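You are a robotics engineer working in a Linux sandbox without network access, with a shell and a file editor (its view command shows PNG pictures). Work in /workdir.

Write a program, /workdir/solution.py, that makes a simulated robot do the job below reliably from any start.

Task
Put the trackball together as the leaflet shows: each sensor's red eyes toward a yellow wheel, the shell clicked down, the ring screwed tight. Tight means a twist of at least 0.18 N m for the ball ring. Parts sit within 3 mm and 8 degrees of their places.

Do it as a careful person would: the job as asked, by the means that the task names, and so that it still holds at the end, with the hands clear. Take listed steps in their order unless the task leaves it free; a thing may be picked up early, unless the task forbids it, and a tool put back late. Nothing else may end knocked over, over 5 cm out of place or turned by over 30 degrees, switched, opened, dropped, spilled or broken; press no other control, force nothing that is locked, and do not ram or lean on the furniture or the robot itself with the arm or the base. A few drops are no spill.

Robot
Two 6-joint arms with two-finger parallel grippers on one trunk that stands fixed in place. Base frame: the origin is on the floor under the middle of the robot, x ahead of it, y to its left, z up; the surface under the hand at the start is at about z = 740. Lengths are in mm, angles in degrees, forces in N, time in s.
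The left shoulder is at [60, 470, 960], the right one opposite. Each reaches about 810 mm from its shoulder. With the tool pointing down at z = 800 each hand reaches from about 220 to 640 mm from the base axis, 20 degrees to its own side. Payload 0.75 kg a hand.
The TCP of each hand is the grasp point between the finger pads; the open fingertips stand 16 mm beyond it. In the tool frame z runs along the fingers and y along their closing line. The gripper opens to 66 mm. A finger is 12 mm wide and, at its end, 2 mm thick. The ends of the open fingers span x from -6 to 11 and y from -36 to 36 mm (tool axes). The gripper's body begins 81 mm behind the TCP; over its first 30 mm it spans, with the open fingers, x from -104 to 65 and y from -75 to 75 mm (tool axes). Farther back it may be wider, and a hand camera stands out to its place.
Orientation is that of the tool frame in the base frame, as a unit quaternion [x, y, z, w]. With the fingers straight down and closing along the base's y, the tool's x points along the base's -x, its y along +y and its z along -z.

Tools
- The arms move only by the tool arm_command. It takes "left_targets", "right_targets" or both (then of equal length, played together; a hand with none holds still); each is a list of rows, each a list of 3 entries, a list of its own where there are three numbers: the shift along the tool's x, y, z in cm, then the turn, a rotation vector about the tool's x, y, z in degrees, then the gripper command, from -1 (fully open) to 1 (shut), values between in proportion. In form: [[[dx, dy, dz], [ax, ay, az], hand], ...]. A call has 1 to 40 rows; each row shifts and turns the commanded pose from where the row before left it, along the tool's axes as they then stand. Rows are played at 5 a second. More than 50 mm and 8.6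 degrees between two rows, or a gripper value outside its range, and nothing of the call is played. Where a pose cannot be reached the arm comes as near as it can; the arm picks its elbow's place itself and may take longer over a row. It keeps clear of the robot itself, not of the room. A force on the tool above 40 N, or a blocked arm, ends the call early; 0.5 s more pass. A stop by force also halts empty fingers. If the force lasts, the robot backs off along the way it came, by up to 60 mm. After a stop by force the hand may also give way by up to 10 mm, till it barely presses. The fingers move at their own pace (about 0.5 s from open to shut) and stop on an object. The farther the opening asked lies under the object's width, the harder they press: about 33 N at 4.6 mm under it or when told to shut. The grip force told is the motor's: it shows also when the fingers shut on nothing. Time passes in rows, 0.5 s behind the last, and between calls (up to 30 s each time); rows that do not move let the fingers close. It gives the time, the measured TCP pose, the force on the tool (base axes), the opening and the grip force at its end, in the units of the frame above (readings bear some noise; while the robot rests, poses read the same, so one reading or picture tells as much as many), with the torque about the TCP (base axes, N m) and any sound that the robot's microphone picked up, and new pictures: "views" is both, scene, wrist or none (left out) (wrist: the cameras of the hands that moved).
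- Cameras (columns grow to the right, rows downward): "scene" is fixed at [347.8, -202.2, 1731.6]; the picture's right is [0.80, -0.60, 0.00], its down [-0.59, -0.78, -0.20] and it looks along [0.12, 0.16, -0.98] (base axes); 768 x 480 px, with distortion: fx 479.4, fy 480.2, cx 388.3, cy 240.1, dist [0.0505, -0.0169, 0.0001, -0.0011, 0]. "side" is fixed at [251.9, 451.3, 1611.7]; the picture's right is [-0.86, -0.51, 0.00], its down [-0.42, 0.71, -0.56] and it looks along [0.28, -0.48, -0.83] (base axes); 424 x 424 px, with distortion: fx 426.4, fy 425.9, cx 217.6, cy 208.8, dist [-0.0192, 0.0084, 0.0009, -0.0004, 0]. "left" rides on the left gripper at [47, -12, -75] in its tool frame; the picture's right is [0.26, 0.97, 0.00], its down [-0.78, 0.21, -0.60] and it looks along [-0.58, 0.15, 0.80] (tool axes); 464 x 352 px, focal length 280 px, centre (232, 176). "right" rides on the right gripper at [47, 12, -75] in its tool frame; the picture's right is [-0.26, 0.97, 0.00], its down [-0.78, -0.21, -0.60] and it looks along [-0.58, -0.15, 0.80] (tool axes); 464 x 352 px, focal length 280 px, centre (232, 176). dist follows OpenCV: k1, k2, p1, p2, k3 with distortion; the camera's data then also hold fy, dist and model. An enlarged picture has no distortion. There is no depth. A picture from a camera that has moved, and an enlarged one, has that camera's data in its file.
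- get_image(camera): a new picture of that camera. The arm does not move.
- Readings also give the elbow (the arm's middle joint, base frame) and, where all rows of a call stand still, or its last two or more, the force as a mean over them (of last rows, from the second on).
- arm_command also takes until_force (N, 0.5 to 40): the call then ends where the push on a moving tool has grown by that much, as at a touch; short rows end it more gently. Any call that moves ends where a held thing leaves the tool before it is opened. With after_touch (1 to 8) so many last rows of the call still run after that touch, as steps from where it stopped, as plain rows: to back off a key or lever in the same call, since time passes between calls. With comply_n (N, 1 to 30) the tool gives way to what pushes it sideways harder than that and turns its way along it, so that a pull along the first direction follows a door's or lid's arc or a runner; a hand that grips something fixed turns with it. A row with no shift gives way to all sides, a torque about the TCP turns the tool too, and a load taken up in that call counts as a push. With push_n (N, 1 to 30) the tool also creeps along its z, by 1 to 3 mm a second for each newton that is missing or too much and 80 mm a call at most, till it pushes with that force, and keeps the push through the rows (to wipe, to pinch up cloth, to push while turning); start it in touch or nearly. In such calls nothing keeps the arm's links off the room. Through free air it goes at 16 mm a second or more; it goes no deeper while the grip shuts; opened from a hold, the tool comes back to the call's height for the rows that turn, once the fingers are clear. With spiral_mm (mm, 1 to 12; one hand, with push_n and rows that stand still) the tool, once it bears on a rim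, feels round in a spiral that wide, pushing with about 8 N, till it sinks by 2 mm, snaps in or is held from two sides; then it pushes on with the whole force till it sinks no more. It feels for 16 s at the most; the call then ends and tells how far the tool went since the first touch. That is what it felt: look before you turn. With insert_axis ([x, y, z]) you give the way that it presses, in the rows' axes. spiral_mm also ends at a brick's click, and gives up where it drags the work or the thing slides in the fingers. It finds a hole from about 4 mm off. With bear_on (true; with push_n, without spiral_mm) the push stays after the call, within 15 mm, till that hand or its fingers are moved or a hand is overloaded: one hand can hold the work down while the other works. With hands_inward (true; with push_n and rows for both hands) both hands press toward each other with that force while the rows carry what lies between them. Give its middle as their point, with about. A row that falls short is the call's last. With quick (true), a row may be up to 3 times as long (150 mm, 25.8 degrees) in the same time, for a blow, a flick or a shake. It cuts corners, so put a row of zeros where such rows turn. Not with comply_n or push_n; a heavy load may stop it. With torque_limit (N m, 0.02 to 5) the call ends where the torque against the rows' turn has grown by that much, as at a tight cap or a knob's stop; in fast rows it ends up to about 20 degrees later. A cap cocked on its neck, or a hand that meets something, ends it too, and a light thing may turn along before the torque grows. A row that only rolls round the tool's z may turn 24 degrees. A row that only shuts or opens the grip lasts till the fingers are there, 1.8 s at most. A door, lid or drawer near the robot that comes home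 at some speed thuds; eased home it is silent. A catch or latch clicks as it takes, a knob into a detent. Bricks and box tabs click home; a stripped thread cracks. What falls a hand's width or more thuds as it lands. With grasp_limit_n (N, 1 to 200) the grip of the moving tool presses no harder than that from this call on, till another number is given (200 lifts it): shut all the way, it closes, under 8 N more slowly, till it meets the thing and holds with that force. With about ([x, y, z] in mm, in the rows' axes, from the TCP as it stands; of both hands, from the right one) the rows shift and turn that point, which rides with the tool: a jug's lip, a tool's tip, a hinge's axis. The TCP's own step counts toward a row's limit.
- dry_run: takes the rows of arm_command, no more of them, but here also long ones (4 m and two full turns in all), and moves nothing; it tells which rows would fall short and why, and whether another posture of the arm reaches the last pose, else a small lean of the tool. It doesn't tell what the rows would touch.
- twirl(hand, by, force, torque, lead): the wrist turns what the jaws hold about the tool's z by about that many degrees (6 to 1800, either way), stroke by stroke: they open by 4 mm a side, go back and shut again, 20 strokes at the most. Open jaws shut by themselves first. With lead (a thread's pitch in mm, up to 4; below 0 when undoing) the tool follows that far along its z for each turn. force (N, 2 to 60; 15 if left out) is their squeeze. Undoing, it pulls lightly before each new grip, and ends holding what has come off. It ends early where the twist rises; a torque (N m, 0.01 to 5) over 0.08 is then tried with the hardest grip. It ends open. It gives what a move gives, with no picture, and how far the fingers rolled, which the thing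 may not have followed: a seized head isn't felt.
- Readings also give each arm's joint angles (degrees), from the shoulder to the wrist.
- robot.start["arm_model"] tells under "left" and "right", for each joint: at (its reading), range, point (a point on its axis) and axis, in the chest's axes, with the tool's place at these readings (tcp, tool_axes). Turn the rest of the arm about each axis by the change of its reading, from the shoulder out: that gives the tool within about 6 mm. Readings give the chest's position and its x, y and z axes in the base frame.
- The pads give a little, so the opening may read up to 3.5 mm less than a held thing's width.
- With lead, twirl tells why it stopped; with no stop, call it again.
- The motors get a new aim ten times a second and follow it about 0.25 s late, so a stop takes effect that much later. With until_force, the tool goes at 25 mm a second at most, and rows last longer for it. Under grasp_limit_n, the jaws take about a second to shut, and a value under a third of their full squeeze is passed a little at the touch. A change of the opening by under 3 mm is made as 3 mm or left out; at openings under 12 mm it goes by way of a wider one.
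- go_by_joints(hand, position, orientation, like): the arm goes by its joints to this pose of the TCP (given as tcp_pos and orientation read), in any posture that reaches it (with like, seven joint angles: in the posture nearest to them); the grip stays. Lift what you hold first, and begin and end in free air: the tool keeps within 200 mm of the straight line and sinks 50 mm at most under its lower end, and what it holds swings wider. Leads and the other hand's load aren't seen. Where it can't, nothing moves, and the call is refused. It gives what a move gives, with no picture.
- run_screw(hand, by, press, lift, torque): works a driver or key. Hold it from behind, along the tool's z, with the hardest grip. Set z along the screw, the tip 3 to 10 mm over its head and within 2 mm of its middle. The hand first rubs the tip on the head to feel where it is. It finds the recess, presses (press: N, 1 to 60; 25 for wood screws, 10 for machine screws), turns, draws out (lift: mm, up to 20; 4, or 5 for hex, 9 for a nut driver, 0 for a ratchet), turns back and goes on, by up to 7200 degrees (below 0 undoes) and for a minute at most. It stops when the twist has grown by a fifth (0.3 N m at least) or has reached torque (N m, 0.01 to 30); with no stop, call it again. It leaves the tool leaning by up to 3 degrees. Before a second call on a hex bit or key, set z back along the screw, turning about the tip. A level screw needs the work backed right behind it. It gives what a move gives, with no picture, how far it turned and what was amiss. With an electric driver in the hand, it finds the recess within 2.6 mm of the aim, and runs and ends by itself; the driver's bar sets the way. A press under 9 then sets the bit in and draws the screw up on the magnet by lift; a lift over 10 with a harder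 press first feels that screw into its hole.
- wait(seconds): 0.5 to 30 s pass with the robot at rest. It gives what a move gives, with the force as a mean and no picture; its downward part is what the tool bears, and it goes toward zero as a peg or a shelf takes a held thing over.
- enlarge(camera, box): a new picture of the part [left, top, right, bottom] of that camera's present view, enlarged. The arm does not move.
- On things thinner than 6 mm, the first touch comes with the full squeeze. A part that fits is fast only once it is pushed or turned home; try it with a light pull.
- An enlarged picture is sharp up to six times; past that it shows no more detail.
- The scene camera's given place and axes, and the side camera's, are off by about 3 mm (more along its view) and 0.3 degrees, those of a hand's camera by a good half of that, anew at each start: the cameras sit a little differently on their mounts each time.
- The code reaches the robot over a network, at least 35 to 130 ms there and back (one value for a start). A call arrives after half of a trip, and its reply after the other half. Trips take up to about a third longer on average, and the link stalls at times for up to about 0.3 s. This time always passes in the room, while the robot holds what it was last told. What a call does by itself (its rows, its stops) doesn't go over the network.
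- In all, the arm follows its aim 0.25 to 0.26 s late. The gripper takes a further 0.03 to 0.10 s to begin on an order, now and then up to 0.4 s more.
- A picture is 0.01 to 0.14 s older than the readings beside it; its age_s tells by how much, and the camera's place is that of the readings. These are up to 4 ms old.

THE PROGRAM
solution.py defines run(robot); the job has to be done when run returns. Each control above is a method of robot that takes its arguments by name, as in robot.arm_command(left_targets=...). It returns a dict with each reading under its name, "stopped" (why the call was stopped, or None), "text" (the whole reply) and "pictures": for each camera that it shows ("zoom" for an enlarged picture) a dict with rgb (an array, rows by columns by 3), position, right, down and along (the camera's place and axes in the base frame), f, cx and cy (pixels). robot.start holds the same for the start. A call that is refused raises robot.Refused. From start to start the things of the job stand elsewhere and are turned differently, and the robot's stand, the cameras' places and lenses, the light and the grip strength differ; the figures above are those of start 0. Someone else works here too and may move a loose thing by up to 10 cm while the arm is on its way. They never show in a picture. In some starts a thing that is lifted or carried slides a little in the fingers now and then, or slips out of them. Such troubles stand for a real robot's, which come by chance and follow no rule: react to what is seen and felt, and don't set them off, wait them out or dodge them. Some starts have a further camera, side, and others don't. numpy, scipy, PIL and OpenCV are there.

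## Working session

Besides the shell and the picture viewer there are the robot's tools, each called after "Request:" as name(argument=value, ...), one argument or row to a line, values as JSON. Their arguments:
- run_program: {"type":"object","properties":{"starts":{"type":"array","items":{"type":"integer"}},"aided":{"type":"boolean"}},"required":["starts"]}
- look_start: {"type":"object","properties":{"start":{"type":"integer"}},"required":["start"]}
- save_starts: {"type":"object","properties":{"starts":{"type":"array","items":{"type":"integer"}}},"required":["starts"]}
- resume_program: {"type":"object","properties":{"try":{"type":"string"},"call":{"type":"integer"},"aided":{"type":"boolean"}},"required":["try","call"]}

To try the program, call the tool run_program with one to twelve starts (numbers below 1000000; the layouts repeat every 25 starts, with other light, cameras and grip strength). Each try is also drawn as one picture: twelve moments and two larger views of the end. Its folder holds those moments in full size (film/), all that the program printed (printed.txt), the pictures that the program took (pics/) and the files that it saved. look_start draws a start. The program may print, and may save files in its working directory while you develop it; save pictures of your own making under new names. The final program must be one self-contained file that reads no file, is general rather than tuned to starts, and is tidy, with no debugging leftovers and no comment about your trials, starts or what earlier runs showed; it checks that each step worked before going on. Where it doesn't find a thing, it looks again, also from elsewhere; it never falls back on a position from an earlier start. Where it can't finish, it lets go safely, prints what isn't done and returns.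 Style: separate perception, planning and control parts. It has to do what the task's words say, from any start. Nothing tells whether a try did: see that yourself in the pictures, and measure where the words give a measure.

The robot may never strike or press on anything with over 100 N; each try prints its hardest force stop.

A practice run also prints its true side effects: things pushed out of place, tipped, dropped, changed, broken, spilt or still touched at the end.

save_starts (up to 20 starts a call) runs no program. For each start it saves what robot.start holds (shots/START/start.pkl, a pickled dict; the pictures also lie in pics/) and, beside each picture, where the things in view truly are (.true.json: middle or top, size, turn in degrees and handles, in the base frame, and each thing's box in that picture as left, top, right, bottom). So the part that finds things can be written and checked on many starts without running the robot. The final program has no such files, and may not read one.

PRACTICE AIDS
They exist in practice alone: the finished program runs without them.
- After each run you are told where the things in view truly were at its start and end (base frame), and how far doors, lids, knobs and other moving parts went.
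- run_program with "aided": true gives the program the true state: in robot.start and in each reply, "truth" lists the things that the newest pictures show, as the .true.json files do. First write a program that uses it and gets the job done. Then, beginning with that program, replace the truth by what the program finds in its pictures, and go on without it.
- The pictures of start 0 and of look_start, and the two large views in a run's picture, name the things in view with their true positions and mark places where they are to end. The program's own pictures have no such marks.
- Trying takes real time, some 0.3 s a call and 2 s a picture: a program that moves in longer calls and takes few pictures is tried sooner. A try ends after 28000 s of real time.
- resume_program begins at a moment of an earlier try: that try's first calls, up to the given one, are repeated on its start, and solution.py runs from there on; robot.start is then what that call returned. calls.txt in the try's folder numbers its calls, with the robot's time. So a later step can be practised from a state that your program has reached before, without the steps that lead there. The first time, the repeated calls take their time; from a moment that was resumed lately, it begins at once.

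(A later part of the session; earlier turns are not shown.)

View /workdir/v/a.png

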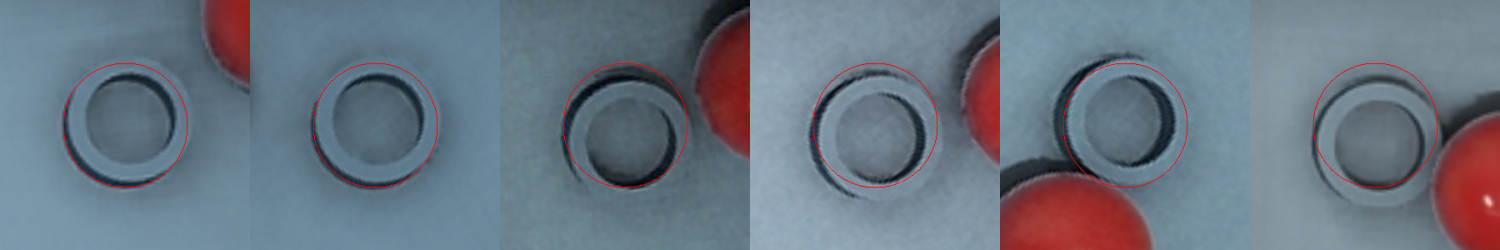

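```bash
cd /workdir; ls; ls src; wc -l src/*; cat src/00_head* src/05_const* src/10_geometry*
```

```text
__pycache__
an1.py
an2.py
an3.py
an4.py
an5.py
an6.py
baseP.pkl
ckpt_a.pkl
ckpt_b.pkl
ckpt_c.pkl
ckpt_d.pkl
ckpt_e.pkl
dev.py
devlib.py
exp10.py
exp11.py
exp2.py
exp3.py
exp4.py
exp5.py
exp6.py
exp7.py
exp8.py
exp9.py
exp_ctl.py
fitbase.py
fitbase2.py
fitfinger.py
fitfinger0.py
fitparts.py
fitparts2.py
fr.py
kin0.py
lab.py
mont.py
ortho.py
pics
runs
shots
showlog.py
solution.py
src
st.py
st2.py
start0
sv.py
td.py
truths.py
v
00_head.py
05_const.py
10_geometry.py
20_shapes.py
30_edges.py
34_survey.py
35_detect.py
36_handcam.py
40_chain.py
45_room.py
60_arm.py
    9 src/00_head.py
    2 src/05_const.py
  153 src/10_geometry.py
  120 src/20_shapes.py
  223 src/30_edges.py
   78 src/34_survey.py
  113 src/35_detect.py
   38 src/36_handcam.py
   69 src/40_chain.py
   57 src/45_room.py
  181 src/60_arm.py
 1043 total
"""Assemble the trackball: rollers, sensors, shell, ball and ring, in the leaflet's order."""
import itertools

import cv2
import numpy as np
from scipy import ndimage
from scipy.optimize import least_squares
from scipy.spatial import ConvexHull
from scipy.spatial.transform import Rotation
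DARK_LEVEL = 12.0
EDGE_LEVEL = 0.02
# ----------------------------------------------------------------------------- geometry

X, Y, Z = np.eye(3)
DOWN = np.diag([-1.0, 1.0, -1.0])


def unit(v):
    v = np.asarray(v, float)
    return v / np.maximum(np.linalg.norm(v, axis=-1, keepdims=True), 1e-12)


def turn(vector):
    """Rotation matrix of a rotation vector in degrees."""
    return cv2.Rodrigues(np.radians(np.asarray(vector, float)))[0]


def turn_of(rotation):
    """Rotation vector, in degrees, of a rotation matrix."""
    return Rotation.from_matrix(rotation).as_rotvec(degrees=True)


def turn_between(a, b):
    """The shortest rotation that takes direction a to direction b."""
    axis = np.cross(unit(a), unit(b))
    return turn(unit(axis) * np.degrees(np.arctan2(np.linalg.norm(axis), unit(a) @ unit(b))))


def pose(position=(0, 0, 0), rotation=None):
    frame = np.eye(4)
    frame[:3, 3] = position
    if rotation is not None:
        frame[:3, :3] = rotation
    return frame


def flat(x, y, z, yaw):
    return pose((x, y, z), turn(Z * yaw))


def inv(frame):
    return pose(-frame[:3, :3].T @ frame[:3, 3], frame[:3, :3].T)


def apply(frame, points):
    return np.asarray(points, float) @ frame[:3, :3].T + frame[:3, 3]


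def shifted(frame, shift):
    return pose(frame[:3, 3] + shift, frame[:3, :3])


def blend(a, b, share):
    rotation = a[:3, :3] @ turn(turn_of(a[:3, :3].T @ b[:3, :3]) * share)
    return pose(a[:3, 3] + (b[:3, 3] - a[:3, 3]) * share, rotation)


def gap(a, b):
    """Distance and angle between two poses."""
    return np.linalg.norm(a[:3, 3] - b[:3, 3]), np.linalg.norm(turn_of(a[:3, :3].T @ b[:3, :3]))


def heading(vector):
    return np.degrees(np.arctan2(vector[1], vector[0]))


def angle(a, b):
    return np.degrees(np.arccos(np.clip(unit(a) @ unit(b), -1, 1)))


def wrap(degrees):
    return (degrees + 180) % 360 - 180


class Solid:
    """A convex body of one colour. Edges between nearly parallel faces count only as outline."""

    def __init__(self, corners, colour, trace=True):
        self.corners = np.asarray(corners, float)
        self.colour = np.asarray(colour, float)
        self.trace = trace
        hull = ConvexHull(self.corners)
        self.planes = hull.equations[np.unique(np.round(hull.equations, 4) + 0.0, axis=0, return_index=True)[1]]
        ends, sides = [], []
        for i, (triangle, others) in enumerate(zip(hull.simplices, hull.neighbors)):
            for k, j in enumerate(others):
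                if j > i and hull.equations[i, :3] @ hull.equations[j, :3] < 0.99999:
                    ends.append(self.corners[np.delete(triangle, k)])
                    sides.append(hull.equations[[i, j], :3])
        self.ends, self.sides = np.array(ends), np.array(sides)

    def moved(self, frame):
        return Solid(apply(frame, self.corners), self.colour, self.trace)


def block(xs, ys, zs, colour, trace=True):
    return Solid(list(itertools.product(xs, ys, zs)), colour, trace)


def prism(axis, span, outline, colour, trace=True):
    """An outline, given in the other two coordinates, drawn out along an axis."""
    return Solid([np.insert(np.array(p, float), axis, s) for p in outline for s in span], colour, trace)


def circle(radius, count=32, start=0.0):
    a = np.radians(start) + np.arange(count) * 2 * np.pi / count
    return radius * np.stack([np.cos(a), np.sin(a)], 1)


def tube(inner, outer, zs, colour, count=32, trace=True):
    a, b = circle(inner, count), circle(outer, count)
    return [prism(2, zs, [a[k - 1], a[k], b[k - 1], b[k]], colour, trace) for k in range(count)]


class Shape:
    """A rigid thing made of solids, with points sampled along its edges."""

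    def __init__(self, solids, spacing=1.0):
        self.solids = solids
        self.colours = np.array([s.colour for s in solids])
        self.corners = np.concatenate([s.corners for s in solids])
        self.middles = np.array([(s.corners.max(0) + s.corners.min(0)) / 2 for s in solids])
        self.radii = np.array([np.linalg.norm(s.corners - m, axis=1).max() for s, m in zip(solids, self.middles)])
        points, tangents, sides = [], [], []
        for solid in solids:
            for (a, b), side in zip(solid.ends, solid.sides) if solid.trace else ():
                count = max(1, int(np.linalg.norm(b - a) / spacing))
                points.append(a + np.outer((np.arange(count) + 0.5) / count, b - a))
                tangents.append(np.tile(unit(b - a), (count, 1)))
                sides.append(np.tile(side, (count, 1, 1)))
        if points:
            self.points, self.tangents, self.sides = map(np.concatenate, (points, tangents, sides))

    def cast(self, eye, rays):
        """Distance, solid (or -1) and face normal that each unit ray from the eye meets first."""
        depth, which, normal = np.full(len(rays), np.inf), np.full(len(rays), -1), np.zeros((len(rays), 3))
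        offsets = self.middles - eye
        miss = (offsets ** 2).sum(1) - (rays @ offsets.T) ** 2
        for k, solid in enumerate(self.solids):
            near = np.flatnonzero(miss[:, k] <= self.radii[k] ** 2)
            if not len(near):
                continue
            slope = rays[near] @ solid.planes[:, :3].T
            slope[np.abs(slope) < 1e-9] = 1e-9
            along = -(solid.planes[:, :3] @ eye + solid.planes[:, 3]) / slope
            entries = np.where(slope < 0, along, -np.inf)
            face, enter = entries.argmax(1), entries.max(1)
            hit = (enter > 0) & (enter < np.where(slope > 0, along, np.inf).min(1)) & (enter < depth[near])
            depth[near[hit]], which[near[hit]], normal[near[hit]] = enter[hit], k, solid.planes[face[hit], :3]
        return depth, which, normal

    def clearance(self, points):
        """A lower bound of each point's distance from the shape; negative inside."""
        return np.min([(points @ s.planes[:, :3].T + s.planes[:, 3]).max(1) for s in self.solids], 0)
```

```bash
cd /workdir; cat src/20_shapes*
```

```text
# ----------------------------------------------------------------------------- the shapes of the things

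INK, BLACK, RUBBER, GREY, STEEL = (25, 25, 27), (32, 32, 34), (55, 56, 60), (85, 88, 94), (150, 150, 150)
WHITE, CREAM, BUTTON, YELLOW = (222, 220, 210), (225, 215, 185), (130, 130, 132), (220, 165, 40)
GREEN, RED, BLUE, SKY, SLATE = (35, 115, 60), (190, 45, 42), (45, 75, 135), (120, 170, 205), (75, 110, 145)

TABLE = 740.0
TIP = pose((2.3, 0.0, 18.0))
SIDES = (-1, 1)


def finger(side, opening):
    inner = opening / 2
    wedge = [(x, side * (inner + y), z) for x, z in ((4.83, 0.0), (-4.83, -0.6)) for y in (-0.05, 1.85)]
    wedge += [(x, side * (inner + y), -80) for x, y in ((21.0, 7.6), (-34.3, 8.2), (20.6, 37.5), (-34.3, 37.5))]
    knuckle = prism(1, (side * (inner + 7), side * (inner + 28)), circle(11.5, 12) + (13.75, -66.6), INK, False)
    return [Solid(wedge, INK), knuckle]


def fingers(opening):
    return Shape(finger(-1, opening) + finger(1, opening))


def cradles(spans, end, floor, axis, colour):
    """Two forks and two end walls for an axle along x."""
    seat, top, solids = axis - 3.1, axis + 3.5, []
    for span in spans:
        solids.append(block(span, (-6.35, 6.35), (floor, seat), colour))
        for s in SIDES:
            prong = [(s * 3.26, seat), (s * 6.35, seat), (s * 6.35, top), (s * 4.53, top), (s * 3.26, top - 2)]
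            solids.append(prism(0, span, prong, colour))
    for s in SIDES:
        wall = [(s * end, floor), (s * (end + 2.1), floor), (s * (end + 2.1), top), (s * (end + 1.16), top), (s * end, top - 2.1)]
        solids.append(prism(1, (-6.35, 6.35), wall, colour))
    return solids


def encoder_cradles(floor, axis, colour):
    return cradles([(-16.1, -10.95), (20.95, 26.55)], 26.5, floor, axis, colour)


def idler_cradles(floor, axis, colour):
    return cradles([(-18.05, -12.45), (12.45, 18.05)], 18.0, floor, axis, colour)


def slot(inner, outer, zs, bevel, colour):
    """A pocket for a board that stands across x; inner and outer are half sizes."""
    solids = []
    for s, axis in itertools.product(SIDES, (0, 1)):
        a, b, reach = s * inner[axis], s * outer[axis], outer[1 - axis]
        outline = [(a, zs[0]), (b, zs[0]), (b, zs[1]), (a + s * bevel, zs[1]), (a, zs[1] - bevel)]
        solids.append(prism(1 - axis, (-reach, reach), outline, colour))
    return solids


def placed(solids, frame):
    return [solid.moved(frame) for solid in solids]


# Places in the base's frame: its origin is on the table, the circuit board with the switches lies toward -y.
NECK = 12.65
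ENCODER_SEATS = [flat(-13.1, NECK + 21.93, 20, 0), flat(21.93, NECK - 13.1, 20, 90)]
IDLER_SEAT = flat(-15.6, NECK - 15.6, 20, -45)
SENSOR_SEATS = [seat @ pose((-32.62, 0, 0)) for seat in ENCODER_SEATS]
SHELL_SEAT = pose((0, 0, 8))
BALL_SEAT = pose((0, NECK, 31))
RING_SEAT = pose((0, NECK, 35))


def base_solids():
    solids = [block((-54.65, 54.65), (-67.05, 67.05), (2, 7.95), GREY)]
    for s in SIDES:
        solids.append(block((s * 49.78, s * 51.67), (-64.1, 64.1), (7.95, 12.3), GREY))
        solids.append(block((-51.67, 51.67), (s * 62.2, s * 64.1), (7.95, 12.3), GREY))
        solids.append(block((s * 18.5, s * 31.45), (-53.35, -47.5), (9.6, 15.85), BLACK))
        solids.append(block((s * 23.4, s * 26.55), (-51.5, -49.35), (15.85, 17.2), RED))
    solids += [block((-42, 42), (-58.4, -42.45), (7.95, 9.6), GREEN), block((-9, 9), (-53.6, -47.25), (9.6, 12.6), BLACK)]
    for seat in ENCODER_SEATS:
        solids += placed(encoder_cradles(-12.05, 0, WHITE), seat)
    for seat in SENSOR_SEATS:
        solids += placed(slot((0.85, 12.15), (3.82, 15.12), (-12.05, -4.07), 1.11, BLACK), seat)
    return solids + placed(idler_cradles(-12.05, 0, WHITE), IDLER_SEAT)


def shell_solids():
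    buttons = [block((s * 5.2, s * 44.85), (-60.15, -38.45), (27.1, 30.2), BUTTON) for s in SIDES]
    neck = placed(tube(20.0, 22.7, (27.1, 31.9), CREAM), pose((0, NECK, 0)))
    return [block((-55, 55), (-67.5, 67.5), (0, 27.1), CREAM)] + buttons + neck


def holder_solids(half_width):
    return [block((-half_width, half_width), (-85, 85), (0, 10), SKY), block((-half_width, half_width), (81, 85), (10, 28), SKY)]


SENSOR_STANDS = [pose((50.5, 31.8, 22)), pose((50.5, -42.5, 22))]


def roller_holder_solids():
    solids = holder_solids(85) + placed(idler_cradles(10, 23, SLATE), pose((-38.6, -54.6, 0)))
    for y in (44.7, -2.4):
        solids += placed(encoder_cradles(10, 23, SLATE), pose((-38.6, y, 0)))
    for stand in SENSOR_STANDS:
        solids += placed(slot((1.7, 13.2), (4.1, 15.6), (-12, -4.9), 0.05, SLATE), stand)
    return solids


def rod(span, radius, colour):
    return prism(0, span, circle(radius, 40), colour)


BASE = Shape(base_solids(), 0.7)
ENCODER = Shape([rod((-25.55, 25.55), 3.02, STEEL), rod((-8.95, 18.4), 5.98, RUBBER), rod((-22.5, -19.9), 10, YELLOW)], 0.4)
IDLER = Shape([rod((-17.35, 17.35), 3.02, STEEL), rod((-11.05, 11.05), 6, WHITE)], 0.4)
SENSOR = Shape([block((-0.8, 0.8), (-12, 12), (-12, 12), GREEN), block((0.8, 4.75), (-6, 6), (5.65, 11.3), BLACK)], 0.4)
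SHELL = Shape(shell_solids(), 0.8)
BALL = Shape([Solid([(*p, 19.05 * np.sin(a)) for a in np.radians(np.arange(-84, 85, 12)) for p in circle(19.05 * np.cos(a), 30)], RED)], 1.0)
RING = Shape(tube(17.33, 26, (6, 10), BLUE, 48) + tube(23, 26.6, (0, 8.3), BLUE, 24, False), 0.5)
ROLLER_HOLDER = Shape(roller_holder_solids(), 1.0)
SHELL_HOLDER = Shape(holder_solids(110), 1.5)
LEAFLET = Shape([prism(0, (-210, 210), [(0, 0), (0, 4), (186, 265), (193, 265), (193, 0)], WHITE)], 4.0)
```

```bash
cd /workdir; cat src/30_edges*
```

```text
# ----------------------------------------------------------------------------- perception: fitting shapes to edges

class View:
    """A picture with its pinhole camera; frame is the camera's pose in the axes that things are fitted in."""

    def __init__(self, picture, frame=None):
        self.picture, self.rgb = picture, picture["rgb"]
        self.f, self.centre = picture["f"], np.array([picture["cx"], picture["cy"]]) - 0.5
        self.size = np.array(self.rgb.shape[1::-1])
        self.frame = camera_pose(picture) if frame is None else frame
        self.log = cv2.GaussianBlur(np.log(self.rgb.astype(np.float32) + DARK_LEVEL), (0, 0), 0.8)

    def project(self, points):
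        local = apply(inv(self.frame), points)
        return self.centre + self.f * local[..., :2] / np.maximum(local[..., 2:], 1.0)

    def rays(self, pixels):
        plane = (np.asarray(pixels, float) - self.centre) / self.f
        return unit(np.concatenate([plane, np.ones_like(plane[..., :1])], -1)) @ self.frame[:3, :3].T

    def at_height(self, pixels, z):
        rays = self.rays(pixels)
        return self.frame[:3, 3] + rays * ((z - self.frame[2, 3]) / rays[..., 2:])

    def inside(self, pixels, margin=0):
        return ((pixels >= margin) & (pixels <= self.size - 1 - margin)).all(-1)

    def scale(self, point):
        """Pixels per millimetre at a point."""
        return self.f / max(apply(inv(self.frame), point)[2], 1.0)


def camera_pose(picture):
    axes = np.array([picture["right"], picture["down"], picture["along"]], float).T
    return pose(picture["position"], Rotation.from_matrix(axes).as_matrix())


def sample(image, pixels):
    pixels = pixels.astype(np.float32)
    return cv2.remap(image, pixels[..., 0], pixels[..., 1], cv2.INTER_LINEAR, borderMode=cv2.BORDER_REPLICATE)


def first_hits(view, pixels, things):
    """Distance, thing, colour (nan: nothing) and normal that is seen at each pixel."""
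    rays = view.rays(pixels)
    depth, owner = np.full(len(rays), np.inf), np.full(len(rays), -1)
    colour, normal = np.full((len(rays), 3), np.nan), np.zeros((len(rays), 3))
    for k, (shape, frame) in enumerate(things):
        d, which, n = shape.cast(apply(inv(frame), view.frame[:3, 3]), rays @ frame[:3, :3])
        nearer = d < depth
        depth[nearer], owner[nearer] = d[nearer], k
        colour[nearer], normal[nearer] = shape.colours[which[nearer]], n[nearer] @ frame[:3, :3].T
    return depth, owner, colour, normal


class Outline:
    """The edge points of a shape that a view should show, and the change of colour across each."""

    def __init__(self, view, shape, frame, others=(), most=900, margin=3.0):
        self.view = view
        to_eye = apply(inv(frame), view.frame[:3, 3]) - shape.points
        facing = np.einsum("nkj,nj->nk", shape.sides, unit(to_eye)) > 0
        smooth = (shape.sides[:, 0] * shape.sides[:, 1]).sum(1) > 0.9
        keep = np.where(smooth, facing.sum(1) == 1, facing.any(1))
        keep &= view.inside(view.project(apply(frame, shape.points)), 3)
        index = np.flatnonzero(keep)
        index = index[np.linspace(0, len(index) - 1, min(len(index), 3 * most)).astype(int)]
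        self.index, self.points, self.tangents = index, shape.points[index], shape.tangents[index]
        self.step, self.weight = np.zeros((len(index), 3)), np.ones(len(index))
        if not len(index):
            return
        pixels, normals = self.locate(frame)
        distance = np.linalg.norm(to_eye[index], axis=1)
        own = [(shape, frame)]
        eye = apply(inv(frame), view.frame[:3, 3])
        keep = shape.cast(eye, -unit(to_eye[index]))[0] > distance - 0.4
        for side in (-margin, 0, margin) if others else ():
            keep &= first_hits(view, pixels + side * normals, others)[0] > distance - 0.4
        (d0, _, c0, n0), (d1, _, c1, n1) = (first_hits(view, pixels + s * normals, own) for s in (-1.2, 1.2))
        step = np.log(c1 + DARK_LEVEL) - np.log(c0 + DARK_LEVEL)
        same = np.abs(step).max(1) < 0.01
        keep &= ~(same & ((n0 * n1).sum(1) > 0.85)) & (np.isfinite(d0) | np.isfinite(d1))
        step = np.nan_to_num(step)
        known = np.linalg.norm(step, axis=1) > 0.6
        self.step = np.where(known[:, None], unit(step), 0.0)
        self.weight = np.where(same, 0.5, 1.0)
        keep = np.flatnonzero(keep)
        self.select(keep[np.linspace(0, len(keep) - 1, min(len(keep), most)).astype(int)])

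    def select(self, keep):
        for name in ("index", "points", "tangents", "step", "weight"):
            setattr(self, name, getattr(self, name)[keep])

    def locate(self, frame):
        pixels = self.view.project(apply(frame, self.points))
        along = unit(self.view.project(apply(frame, self.points + 0.1 * self.tangents)) - pixels)
        return pixels, along[:, ::-1] * [-1, 1]

    def responses(self, frame, reach):
        """Edge strength along each point's normal, from -reach to reach pixels."""
        pixels, normals = self.locate(frame)
        offsets = np.arange(-reach - 1, reach + 2)
        line = pixels[:, None] + normals[:, None] * offsets[None, :, None]
        along = normals[:, None, ::-1] * [-1, 1]
        profile = sum(sample(self.view.log, line + s * along) for s in (-1.0, 0.0, 1.0)) / 3
        slope = (profile[:, 2:] - profile[:, :-2]) / 2
        signed = np.einsum("nkc,nc->nk", slope, self.step)
        return pixels, normals, np.where(self.step.any(1)[:, None], signed, np.linalg.norm(slope, axis=2))

    def search(self, frame, reach):
        """Note the strongest few edges that cross each point's normal."""
        self.pixels, self.normals, strength = self.responses(frame, reach + 1)
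        left, mid, right = strength[:, :-2], strength[:, 1:-1], strength[:, 2:]
        peaks = np.where((mid > left) & (mid >= right) & (mid > EDGE_LEVEL), mid, 0)
        fine = 0.5 * (left - right) / np.minimum(left - 2 * mid + right, -1e-6)
        best = np.argsort(-peaks, axis=1)[:, :3]
        self.strength = np.take_along_axis(peaks, best, 1)
        self.offsets = best - reach + np.clip(np.take_along_axis(fine, best, 1), -0.5, 0.5)
        self.strength[self.strength < 0.2 * self.strength[:, :1]] = 0

    def misses(self, frame, points=None):
        """Signed distance in pixels to the nearest noted edge, and that edge's strength."""
        moved = self.view.project(apply(frame, self.points if points is None else points)) - self.pixels
        miss = np.where(self.strength > 0, (moved * self.normals).sum(1)[:, None] - self.offsets, 1e3)
        nearest = np.abs(miss).argmin(1)[:, None]
        return np.take_along_axis(miss, nearest, 1)[:, 0], np.take_along_axis(self.strength, nearest, 1)[:, 0]

    def jacobian(self, frame):
        """Pixels along the normals per shift (mm) and turn (degrees) about the shape's origin."""
        lever = self.points @ frame[:3, :3].T
        local = apply(inv(self.view.frame), lever + frame[:3, 3])
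        pull = np.c_[self.normals, -(self.normals * local[:, :2]).sum(1) / local[:, 2]] * self.view.f / local[:, 2:]
        pull = pull @ self.view.frame[:3, :3].T
        return np.c_[pull, np.radians(np.cross(lever, pull))]


class Fit:
    """A fitted pose, the share of the expected edges that were found, and the pose's uncertainty."""

    def __init__(self, frame, score=0.0, count=0, spread=None):
        self.frame, self.score, self.count = frame, score, count
        self.spread = np.full(6, np.inf) if spread is None else spread


def fit_shape(views, shape, frame, others=(), **options):
    return fit_shapes([(view, shape) for view in views], frame, others, **options)


def fit_shapes(seen, frame, others=(), reaches=(8, 4, 3), slack=(20, 20, 20, 10, 10, 10), most=700, prior=None):
    """Pull shapes onto the edges of their views; slack is how far each freedom may go from the prior."""
    guess, stiffness = frame if prior is None else prior, np.diag(4.0 / np.square(np.asarray(slack, float)))
    for reach in reaches:
        outlines = [Outline(view, shape, frame, others, most) for view, shape in seen]
        outlines = [o for o in outlines if len(o.index) > 5]
        if not outlines:
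            return Fit(frame)
        for outline in outlines:
            outline.search(frame, reach)
        for width in np.geomspace(1.3 * reach, max(0.45 * reach, 1.5), 6):
            away = np.r_[frame[:3, 3] - guess[:3, 3], turn_of(frame[:3, :3] @ guess[:3, :3].T)]
            normal, pull = stiffness.copy(), -stiffness @ away
            for outline in outlines:
                miss, strength = outline.misses(frame)
                weight = outline.weight * np.minimum(strength / 0.12, 1) * np.maximum(1 - (miss / width) ** 2, 0) ** 2
                jacobian = outline.jacobian(frame)
                normal += jacobian.T @ (jacobian * weight[:, None])
                pull -= jacobian.T @ (weight * miss)
            step = np.linalg.solve(normal, pull)
            frame = pose(frame[:3, 3] + step[:3], turn(step[3:]) @ frame[:3, :3])
    weights = np.concatenate([o.weight for o in outlines])
    found = np.concatenate([np.abs(o.misses(frame)[0]) < 1.0 for o in outlines])
    return Fit(frame, weights[found].sum() / weights.sum(), int(found.sum()), 2 * np.sqrt(np.diag(np.linalg.inv(normal))))


def edge_votes(outline, frame, radius, stride):
    """How well the outline meets edges when it is slid over the picture by up to radius pixels."""
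    small = cv2.resize(cv2.GaussianBlur(outline.view.log, (0, 0), 0.6 * stride), None, fx=1 / stride, fy=1 / stride,
                       interpolation=cv2.INTER_AREA)
    reach = int(radius / stride)
    pad = reach + 2
    gy, gx = (np.pad(g, ((pad, pad), (pad, pad), (0, 0))) for g in np.gradient(small, axis=(0, 1)))
    votes = np.zeros((2 * reach + 1, 2 * reach + 1), np.float32)
    pixels, normals = outline.locate(frame)
    seen = outline.view.inside(pixels)
    for pixel, (nx, ny), step, weight in zip(pixels[seen], normals[seen], outline.step[seen], outline.weight[seen]):
        u, v = np.round((pixel + 0.5) / stride - 0.5).astype(int) + 2
        window = np.s_[v:v + 2 * reach + 1, u:u + 2 * reach + 1]
        tint = (step if step.any() else np.full(3, 0.58)).astype(np.float32)
        ax, ay = gx[window] @ tint, gy[window] @ tint
        across = ax * nx + ay * ny
        across = across if step.any() else np.abs(across)
        votes += weight * np.maximum(across - np.abs(ay * nx - ax * ny), 0) / (np.hypot(ax, ay) + 0.06)
    return votes / max(outline.weight.sum(), 1.0), reach


def find_shape(view, shape, frame, others=(), radius=12.0, spins=(0,), slack=(20, 20, 20, 10, 10, 10), tries=3, swing=False):
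    """Search a view for a shape up to radius mm from the guess, and fit the best matches.

    With swing the guess is turned about the camera, as when the camera's direction is in doubt; else it is shifted.
    """
    outline = Outline(view, shape, frame, others, most=220)
    if len(outline.index) < 8:
        return Fit(frame)
    middle = apply(frame, outline.points.mean(0))
    eye, reach = view.frame[:3, 3], radius * view.scale(middle)
    stride = int(np.clip(np.ceil(reach / 30), 2, 4))
    peaks = []
    for spin in spins:
        spun = pose(middle, turn(frame[:3, 2] * spin)) @ pose(-middle) @ frame
        votes, half = edge_votes(outline, spun, reach, stride)
        for v, u in np.argwhere(votes == ndimage.maximum_filter(votes, 5)):
            peaks.append((votes[v, u], spun, (np.array([u, v]) - half) * stride))
    peaks.sort(key=lambda peak: -peak[0])
    best = Fit(frame)
    for votes, spun, slide in peaks[:tries]:
        if votes < 0.7 * peaks[0][0]:
            break
        swivel = pose(eye, turn_between(middle - eye, view.rays(view.project(middle) + slide))) @ pose(-eye)
        start = swivel @ spun if swing else shifted(spun, apply(swivel, middle) - middle)
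        fit = fit_shape([view], shape, start, others, reaches=(3 * stride + 2, 5, 3, 3), slack=slack, most=450)
        if fit.score > best.score:
            best = fit
    return best
```

```bash
cd /workdir; cat src/34_survey* src/35_detect* src/36_handcam*
```

```text
# ----------------------------------------------------------------------------- perception: the table from above

TABLE_XS, TABLE_YS = (176, 720), (-520, 540)


def table_views(robot, camera="scene", detail=1.4):
    """Enlarged pictures that cover the table with about so many pixels to the millimetre."""
    whole = View(robot.start["pictures"][camera])
    pixels = whole.project(grid(TABLE_XS, TABLE_YS, TABLE, 20.0))
    pixels = pixels[whole.inside(pixels)]
    size = whole.size * min(1.0, whole.scale((450, 0, TABLE)) / detail)
    views = []
    for top in covering(pixels[:, 1], size[1], whole.size[1]):
        band = pixels[(pixels[:, 1] >= top) & (pixels[:, 1] <= top + size[1])]
        for left in covering(band[:, 0], size[0], whole.size[0]):
            box = np.r_[left, top, left + size[0], top + size[1]].round().astype(int).tolist()
            views.append(View(robot.enlarge(camera=camera, box=box)["pictures"]["zoom"]))
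    return views


def covering(values, length, limit):
    """Where the fewest overlapping stretches of that length begin that cover the values."""
    low, high = values.min(), max(values.max() - length, values.min())
    return np.clip(np.linspace(low, high, int(np.ceil((high - low) / (0.95 * length))) + 1), 0, limit - length)


class Map:
    """The table from straight above, a pixel to the millimetre; tones are log colours relative to the bare table."""

    HEIGHT = TABLE + 12

    def __init__(self, views):
        self.views = views
        xs, ys = np.meshgrid(np.arange(*TABLE_XS), np.arange(*TABLE_YS), indexing="ij")
        points = np.stack([xs, ys, np.full(xs.shape, self.HEIGHT)], -1)
        log, depth = np.zeros(points.shape, np.float32), np.zeros(xs.shape)
        for view in views:
            pixels = view.project(points)
            inside = np.minimum(pixels + 1, view.size - pixels).min(-1)
            tile = np.log(sample(view.rgb, pixels).astype(np.float32) + DARK_LEVEL)
            shared = (inside > 1) & (depth > 1)
            if shared.sum() > 200:
                tile += np.median(log[shared] - tile[shared], 0)
            log[inside > depth] = tile[inside > depth]
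            depth = np.maximum(depth, inside)
        self.seen = depth > 0
        self.tones = (log - self.bare_table(log)) * self.seen[..., None]
        self.cues = colour_cues(self.tones)

    def cue(self, name, height, blur):
        """A cue where it belongs if it lies at that height over the table."""
        x, y, z = self.views[0].frame[:3, 3] - (TABLE_XS[0], TABLE_YS[0], 0)
        scale = (z - TABLE - height) / (z - self.HEIGHT)
        warp = np.array([[scale, 0, y * (1 - scale)], [0, scale, x * (1 - scale)]])
        return cv2.GaussianBlur(cv2.warpAffine(self.cues[name], warp, self.seen.shape[::-1]), (0, 0), blur)

    def view_of(self, point):
        return max(self.views, key=lambda view: np.minimum(view.project(point), view.size - view.project(point)).min())

    def erase(self, thing, values):
        """Set cues to these values where a thing has been found."""
        eye, corners = self.views[0].frame[:3, 3], apply(thing.frame, thing.shape.corners)
        points = eye + (corners - eye) * (eye[2] - self.HEIGHT) / np.maximum(eye[2] - corners[:, 2:], 20)
        outline = cv2.convexHull((points[:, 1::-1] - (TABLE_YS[0], TABLE_XS[0])).round().astype(np.int32))
        for name, value in values.items():
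            cv2.fillConvexPoly(self.cues[name], outline, value)
            cv2.polylines(self.cues[name], [outline], True, value, 15 if thing.shape is LEAFLET else 4)

    def bare_table(self, log):
        """The table's log colour, filled in smoothly under the things on it."""
        small, seen = log[::8, ::8], self.seen[::8, ::8]
        table = np.median(small[seen], 0) * np.ones_like(small)
        for blur, band in ((20, 0.3), (12, 0.2), (7, 0.14), (5, 0.1), (4, 0.1)):
            miss = small - table
            tint = np.linalg.norm(miss - miss.mean(-1, keepdims=True), axis=-1)
            weight = (seen * np.exp(-(miss.mean(-1) / band) ** 2 - (tint / 0.035) ** 2))[..., None].astype(np.float32)
            table = table + cv2.GaussianBlur(weight * miss, (0, 0), blur) / (cv2.GaussianBlur(weight, (0, 0), blur)[..., None] + 0.03)
        return cv2.resize(table, log.shape[1::-1])
# ----------------------------------------------------------------------------- perception: finding the things

def ramp(values, zero, one):
    return np.clip((values - zero) / (one - zero), 0, 1)


def colour_cues(tones):
    """For each kind of surface, how much every pixel of a map looks like it."""
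    light, warm = tones.mean(-1), tones[..., 0] - tones[..., 2]
    green = tones[..., 1] - (tones[..., 0] + tones[..., 2]) / 2
    plain = ramp(np.abs(warm), 0.26, 0.14) * ramp(np.abs(green), 0.15, 0.08)
    blue = ramp(warm, -0.3, -0.42) * ramp(green, 0.015, -0.015) * ramp(light, -0.05, -0.2)
    return {"dark": ramp(light, -0.55, -0.8) * plain,
            "grey": ramp(light, -0.06, -0.22) * plain,
            "dim": ramp(light, -0.06, -0.22),
            "white": ramp(light, 0.0, 0.1) * plain,
            "cream": ramp(light, 0.08, 0.2) * plain,
            "sky": ramp(warm, -0.14, -0.26) * (1 - blue),
            "blue": blue,
            "red": ramp(warm, 0.3, 0.7) * ramp(green, -0.15, -0.35),
            "yellow": cv2.dilate(ramp(warm, 0.2, 0.55) * ramp(green, -0.05, 0.05), np.ones((3, 3))),
            "green": cv2.dilate(ramp(green, 0.08, 0.22) * ramp(warm, 0.2, 0.0), np.ones((3, 3)))}


def spots(xs, ys):
    return np.array(list(itertools.product(xs, ys)), float)


def border(half_x, half_y, count=5):
    along = np.linspace(-0.9, 0.9, count)
    return np.r_[spots(along * half_x, (-half_y, half_y)), spots((-half_x, half_x), along * half_y)]


def holder_marks(half_width):
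    return [("sky", 8, border(half_width - 7, 76, 7)), ("sky", 8, border(40, 40, 3)), ("-sky", 10, border(half_width + 8, 96, 7))]


HOLDERS = (ROLLER_HOLDER, SHELL_HOLDER)
FACING_THE_ROBOT = (*HOLDERS, LEAFLET)

# What a thing shows from above: a cue (with "-", its absence), its height over the table, and where it shows.
MARKS = {
    BASE: [("grey", 9, border(49, 62)), ("grey", 8, spots((-35, 35), (-30, 5, 50))), ("-grey", 8, border(62, 75)),
           ("green", 10, spots((-37, -14, 14, 37), (-50,))), ("white", 20, np.array([(-26, 8), (-5, -14), (11, 34.6)]))],
    SHELL: [("cream", 36, border(49, 62)), ("cream", 36, circle(30, 8) + (0, NECK)), ("-cream", 36, border(66, 79)),
            ("-cream", 39, spots((-35, -15, 15, 35), (-49,))), ("-cream", 40, circle(12, 6) + (0, NECK))],
    BALL: [("red", 30, circle(14, 8)), ("red", 30, circle(6, 3)), ("-red", 30, circle(25, 8))],
    RING: [("blue", 19, circle(21.5, 12)), ("-blue", 19, circle(8, 4)), ("-blue", 15, circle(34, 8))],
    ENCODER: [("dark", 15, spots((-4, 2, 8, 14), (-2, 2))), ("yellow", 17, spots((-21,), (-6, 0, 6))),
              ("-dark", 15, spots((-2, 5, 12), (-11, 11)))],
    IDLER: [("white", 12, spots((-7, 0, 7), (-2, 2))), ("-white", 12, spots((-7, 0, 7), (-8, 8))),
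            ("dim", 12, spots((-14,), (-1.5, 1.5))), ("dim", 12, spots((14,), (-1.5, 1.5))), ("-sky", 12, spots((-14, 14), (0,)))],
    SENSOR: [("green", 24, spots((0,), (-9, -3, 3, 9))), ("-green", 24, circle(22, 8))],
    ROLLER_HOLDER: holder_marks(85),
    SHELL_HOLDER: holder_marks(110),
    LEAFLET: [("cream", 12, spots(np.arange(-200, 201, 20), (7,))), ("-cream", 0, spots(np.arange(-200, 201, 20), (-9,))),
              ("-cream", 12, spots((-222, 222), (7,)))],
}


def candidates(chart, shape, count):
    """The places where the map looks most like the shape's marks: (score, x, y, yaw), the best first."""
    size = np.abs(shape.corners[:, :2]).max()
    step, pad = (1, 40) if size < 27 else (3, 240)
    layers = [np.pad(chart.cue(name.strip("-"), height, 0.5 * step + 0.3), pad) for name, height, _ in MARKS[shape]]
    rows, columns = chart.seen.shape
    best, best_yaw = 0.0, 0.0
    for yaw in np.arange(*((-135, -45) if shape in FACING_THE_ROBOT else (-180, 180)), np.clip(250 // size, 2, 10)):
        score = 1.0
        for layer, (name, _, points) in zip(layers, MARKS[shape]):
            offsets = np.round(points @ turn(Z * yaw)[:2, :2].T).astype(int) + pad
            share = sum(layer[i:i + rows:step, j:j + columns:step] for i, j in offsets) / len(offsets)
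            score = score * (1 - share if name[0] == "-" else share)
        best, best_yaw = np.maximum(best, score), np.where(score > best, yaw, best_yaw)
    peaks = np.argwhere((best == ndimage.maximum_filter(best, int(max(size, 20) / step))) & (best > 0.01))
    found = []
    for i, j in sorted(peaks.tolist(), key=lambda peak: -best[tuple(peak)]):
        x, y = TABLE_XS[0] + i * step, TABLE_YS[0] + j * step
        if len(found) < count and all(np.hypot(x - other[1], y - other[2]) > 10 for other in found):
            found.append((best[i, j], x, y, best_yaw[i, j]))
    return found


# The kinds of things in the order in which they are sought: name, how many at most, least score, origin over the support.
KINDS = {SHELL: ("shell", 1, 0.45, 0), BASE: ("base", 1, 0.15, 0), LEAFLET: ("leaflet", 1, 0.3, 0),
         ROLLER_HOLDER: ("roller holder", 1, 0.5, 0), SHELL_HOLDER: ("shell holder", 1, 0.25, 0),
         BALL: ("ball", 1, 0.4, 19), RING: ("ring", 1, 0.5, 0), ENCODER: ("encoder roller", 2, 0.55, 8),
         SENSOR: ("sensor", 2, 0.5, 12), IDLER: ("idler roller", 3, 0.2, 6)}


def support(things, x, y):
    """The height of the table or holder under a point."""
    on_holder = any(t.shape in HOLDERS and t.shape.clearance(apply(inv(t.frame), [(x, y, t.place[2] + 5)]))[0] < 0 for t in things)
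    return TABLE + 10 * on_holder


def things_on(chart):
    """All things that a map shows, each fitted to the picture that shows it best."""
    things = []
    for shape, (name, count, least, rise) in KINDS.items():
        for score, x, y, yaw in candidates(chart, shape, count):
            if score < least:
                break
            view = chart.view_of((x, y, TABLE))
            height = support(things, x, y) if shape not in (*HOLDERS, BASE, LEAFLET, SHELL) else TABLE + 8 * (shape is SHELL)
            frame = flat(x, y, height + rise, yaw)
            if shape not in (LEAFLET, SENSOR):
                others = [t.body for t in things if t.shape is SHELL and shape in HOLDERS]
                frame = find_shape(view, shape, frame, others, radius=9, slack=(20, 20, 0.1, 0.1, 0.1, 5)).frame
            things.append(Thing(name, shape, frame))
            things[-1].score = score  #dev
            chart.erase(things[-1], {"sky": 0.0} if shape in HOLDERS else dict.fromkeys(chart.cues, 0.0) | {"sky": 0.6})
    return things
# ----------------------------------------------------------------------------- perception: the hand's camera

def hand_view(arm, points=None, margin=0.0):
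    """A picture from the hand; with points, enlarged to hold them and a margin in mm around them."""
    frame = arm.hand @ arm.mount
    if points is None:
        return View(arm.robot.get_image(camera=arm.side)["pictures"][arm.side], frame)
    return View(enlarged(arm.robot, arm.side, View(arm.robot.start["pictures"][arm.side], frame), points, margin), frame)


def enlarged(robot, camera, view, points, margin):
    pixels, pad = view.project(points), margin * view.scale(np.mean(points, 0))
    low, high = pixels.min(0) - pad, pixels.max(0) + pad
    half = np.clip(((high - low) / view.size).max(), 1 / 6, 1) * view.size / 2
    middle = np.clip((low + high) / 2, half, view.size - half)
    box = np.r_[middle - half, middle + half].round().astype(int).tolist()
    return robot.enlarge(camera=camera, box=box)["pictures"]["zoom"]


def own_fingers(arm):
    return [(fingers(arm.opening), arm.hand)]


def calibrate_mount(arm):
    """Find how the camera sits by the look of the fingers at two openings."""
    seen = []
    for opening in (16.0, 50.0):
        arm.grip(opening)
        seen.append((View(hand_view(arm).picture, arm.mount), fingers(arm.opening)))
    best, best_score = np.eye(4), 0.0
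    for view, shape in seen:
        guess = find_shape(view, shape, np.eye(4), radius=5.0, slack=(3, 3, 3, 0.15, 0.15, 0.15)).frame
        fit = fit_shapes(seen, guess, reaches=(6, 4, 3), slack=(3, 3, 3, 0.15, 0.15, 0.15))
        if fit.score > best_score:
            best, best_score = fit.frame, fit.score
    if best_score > 0.55:
        arm.mount = inv(best) @ arm.mount
    return best_score
```

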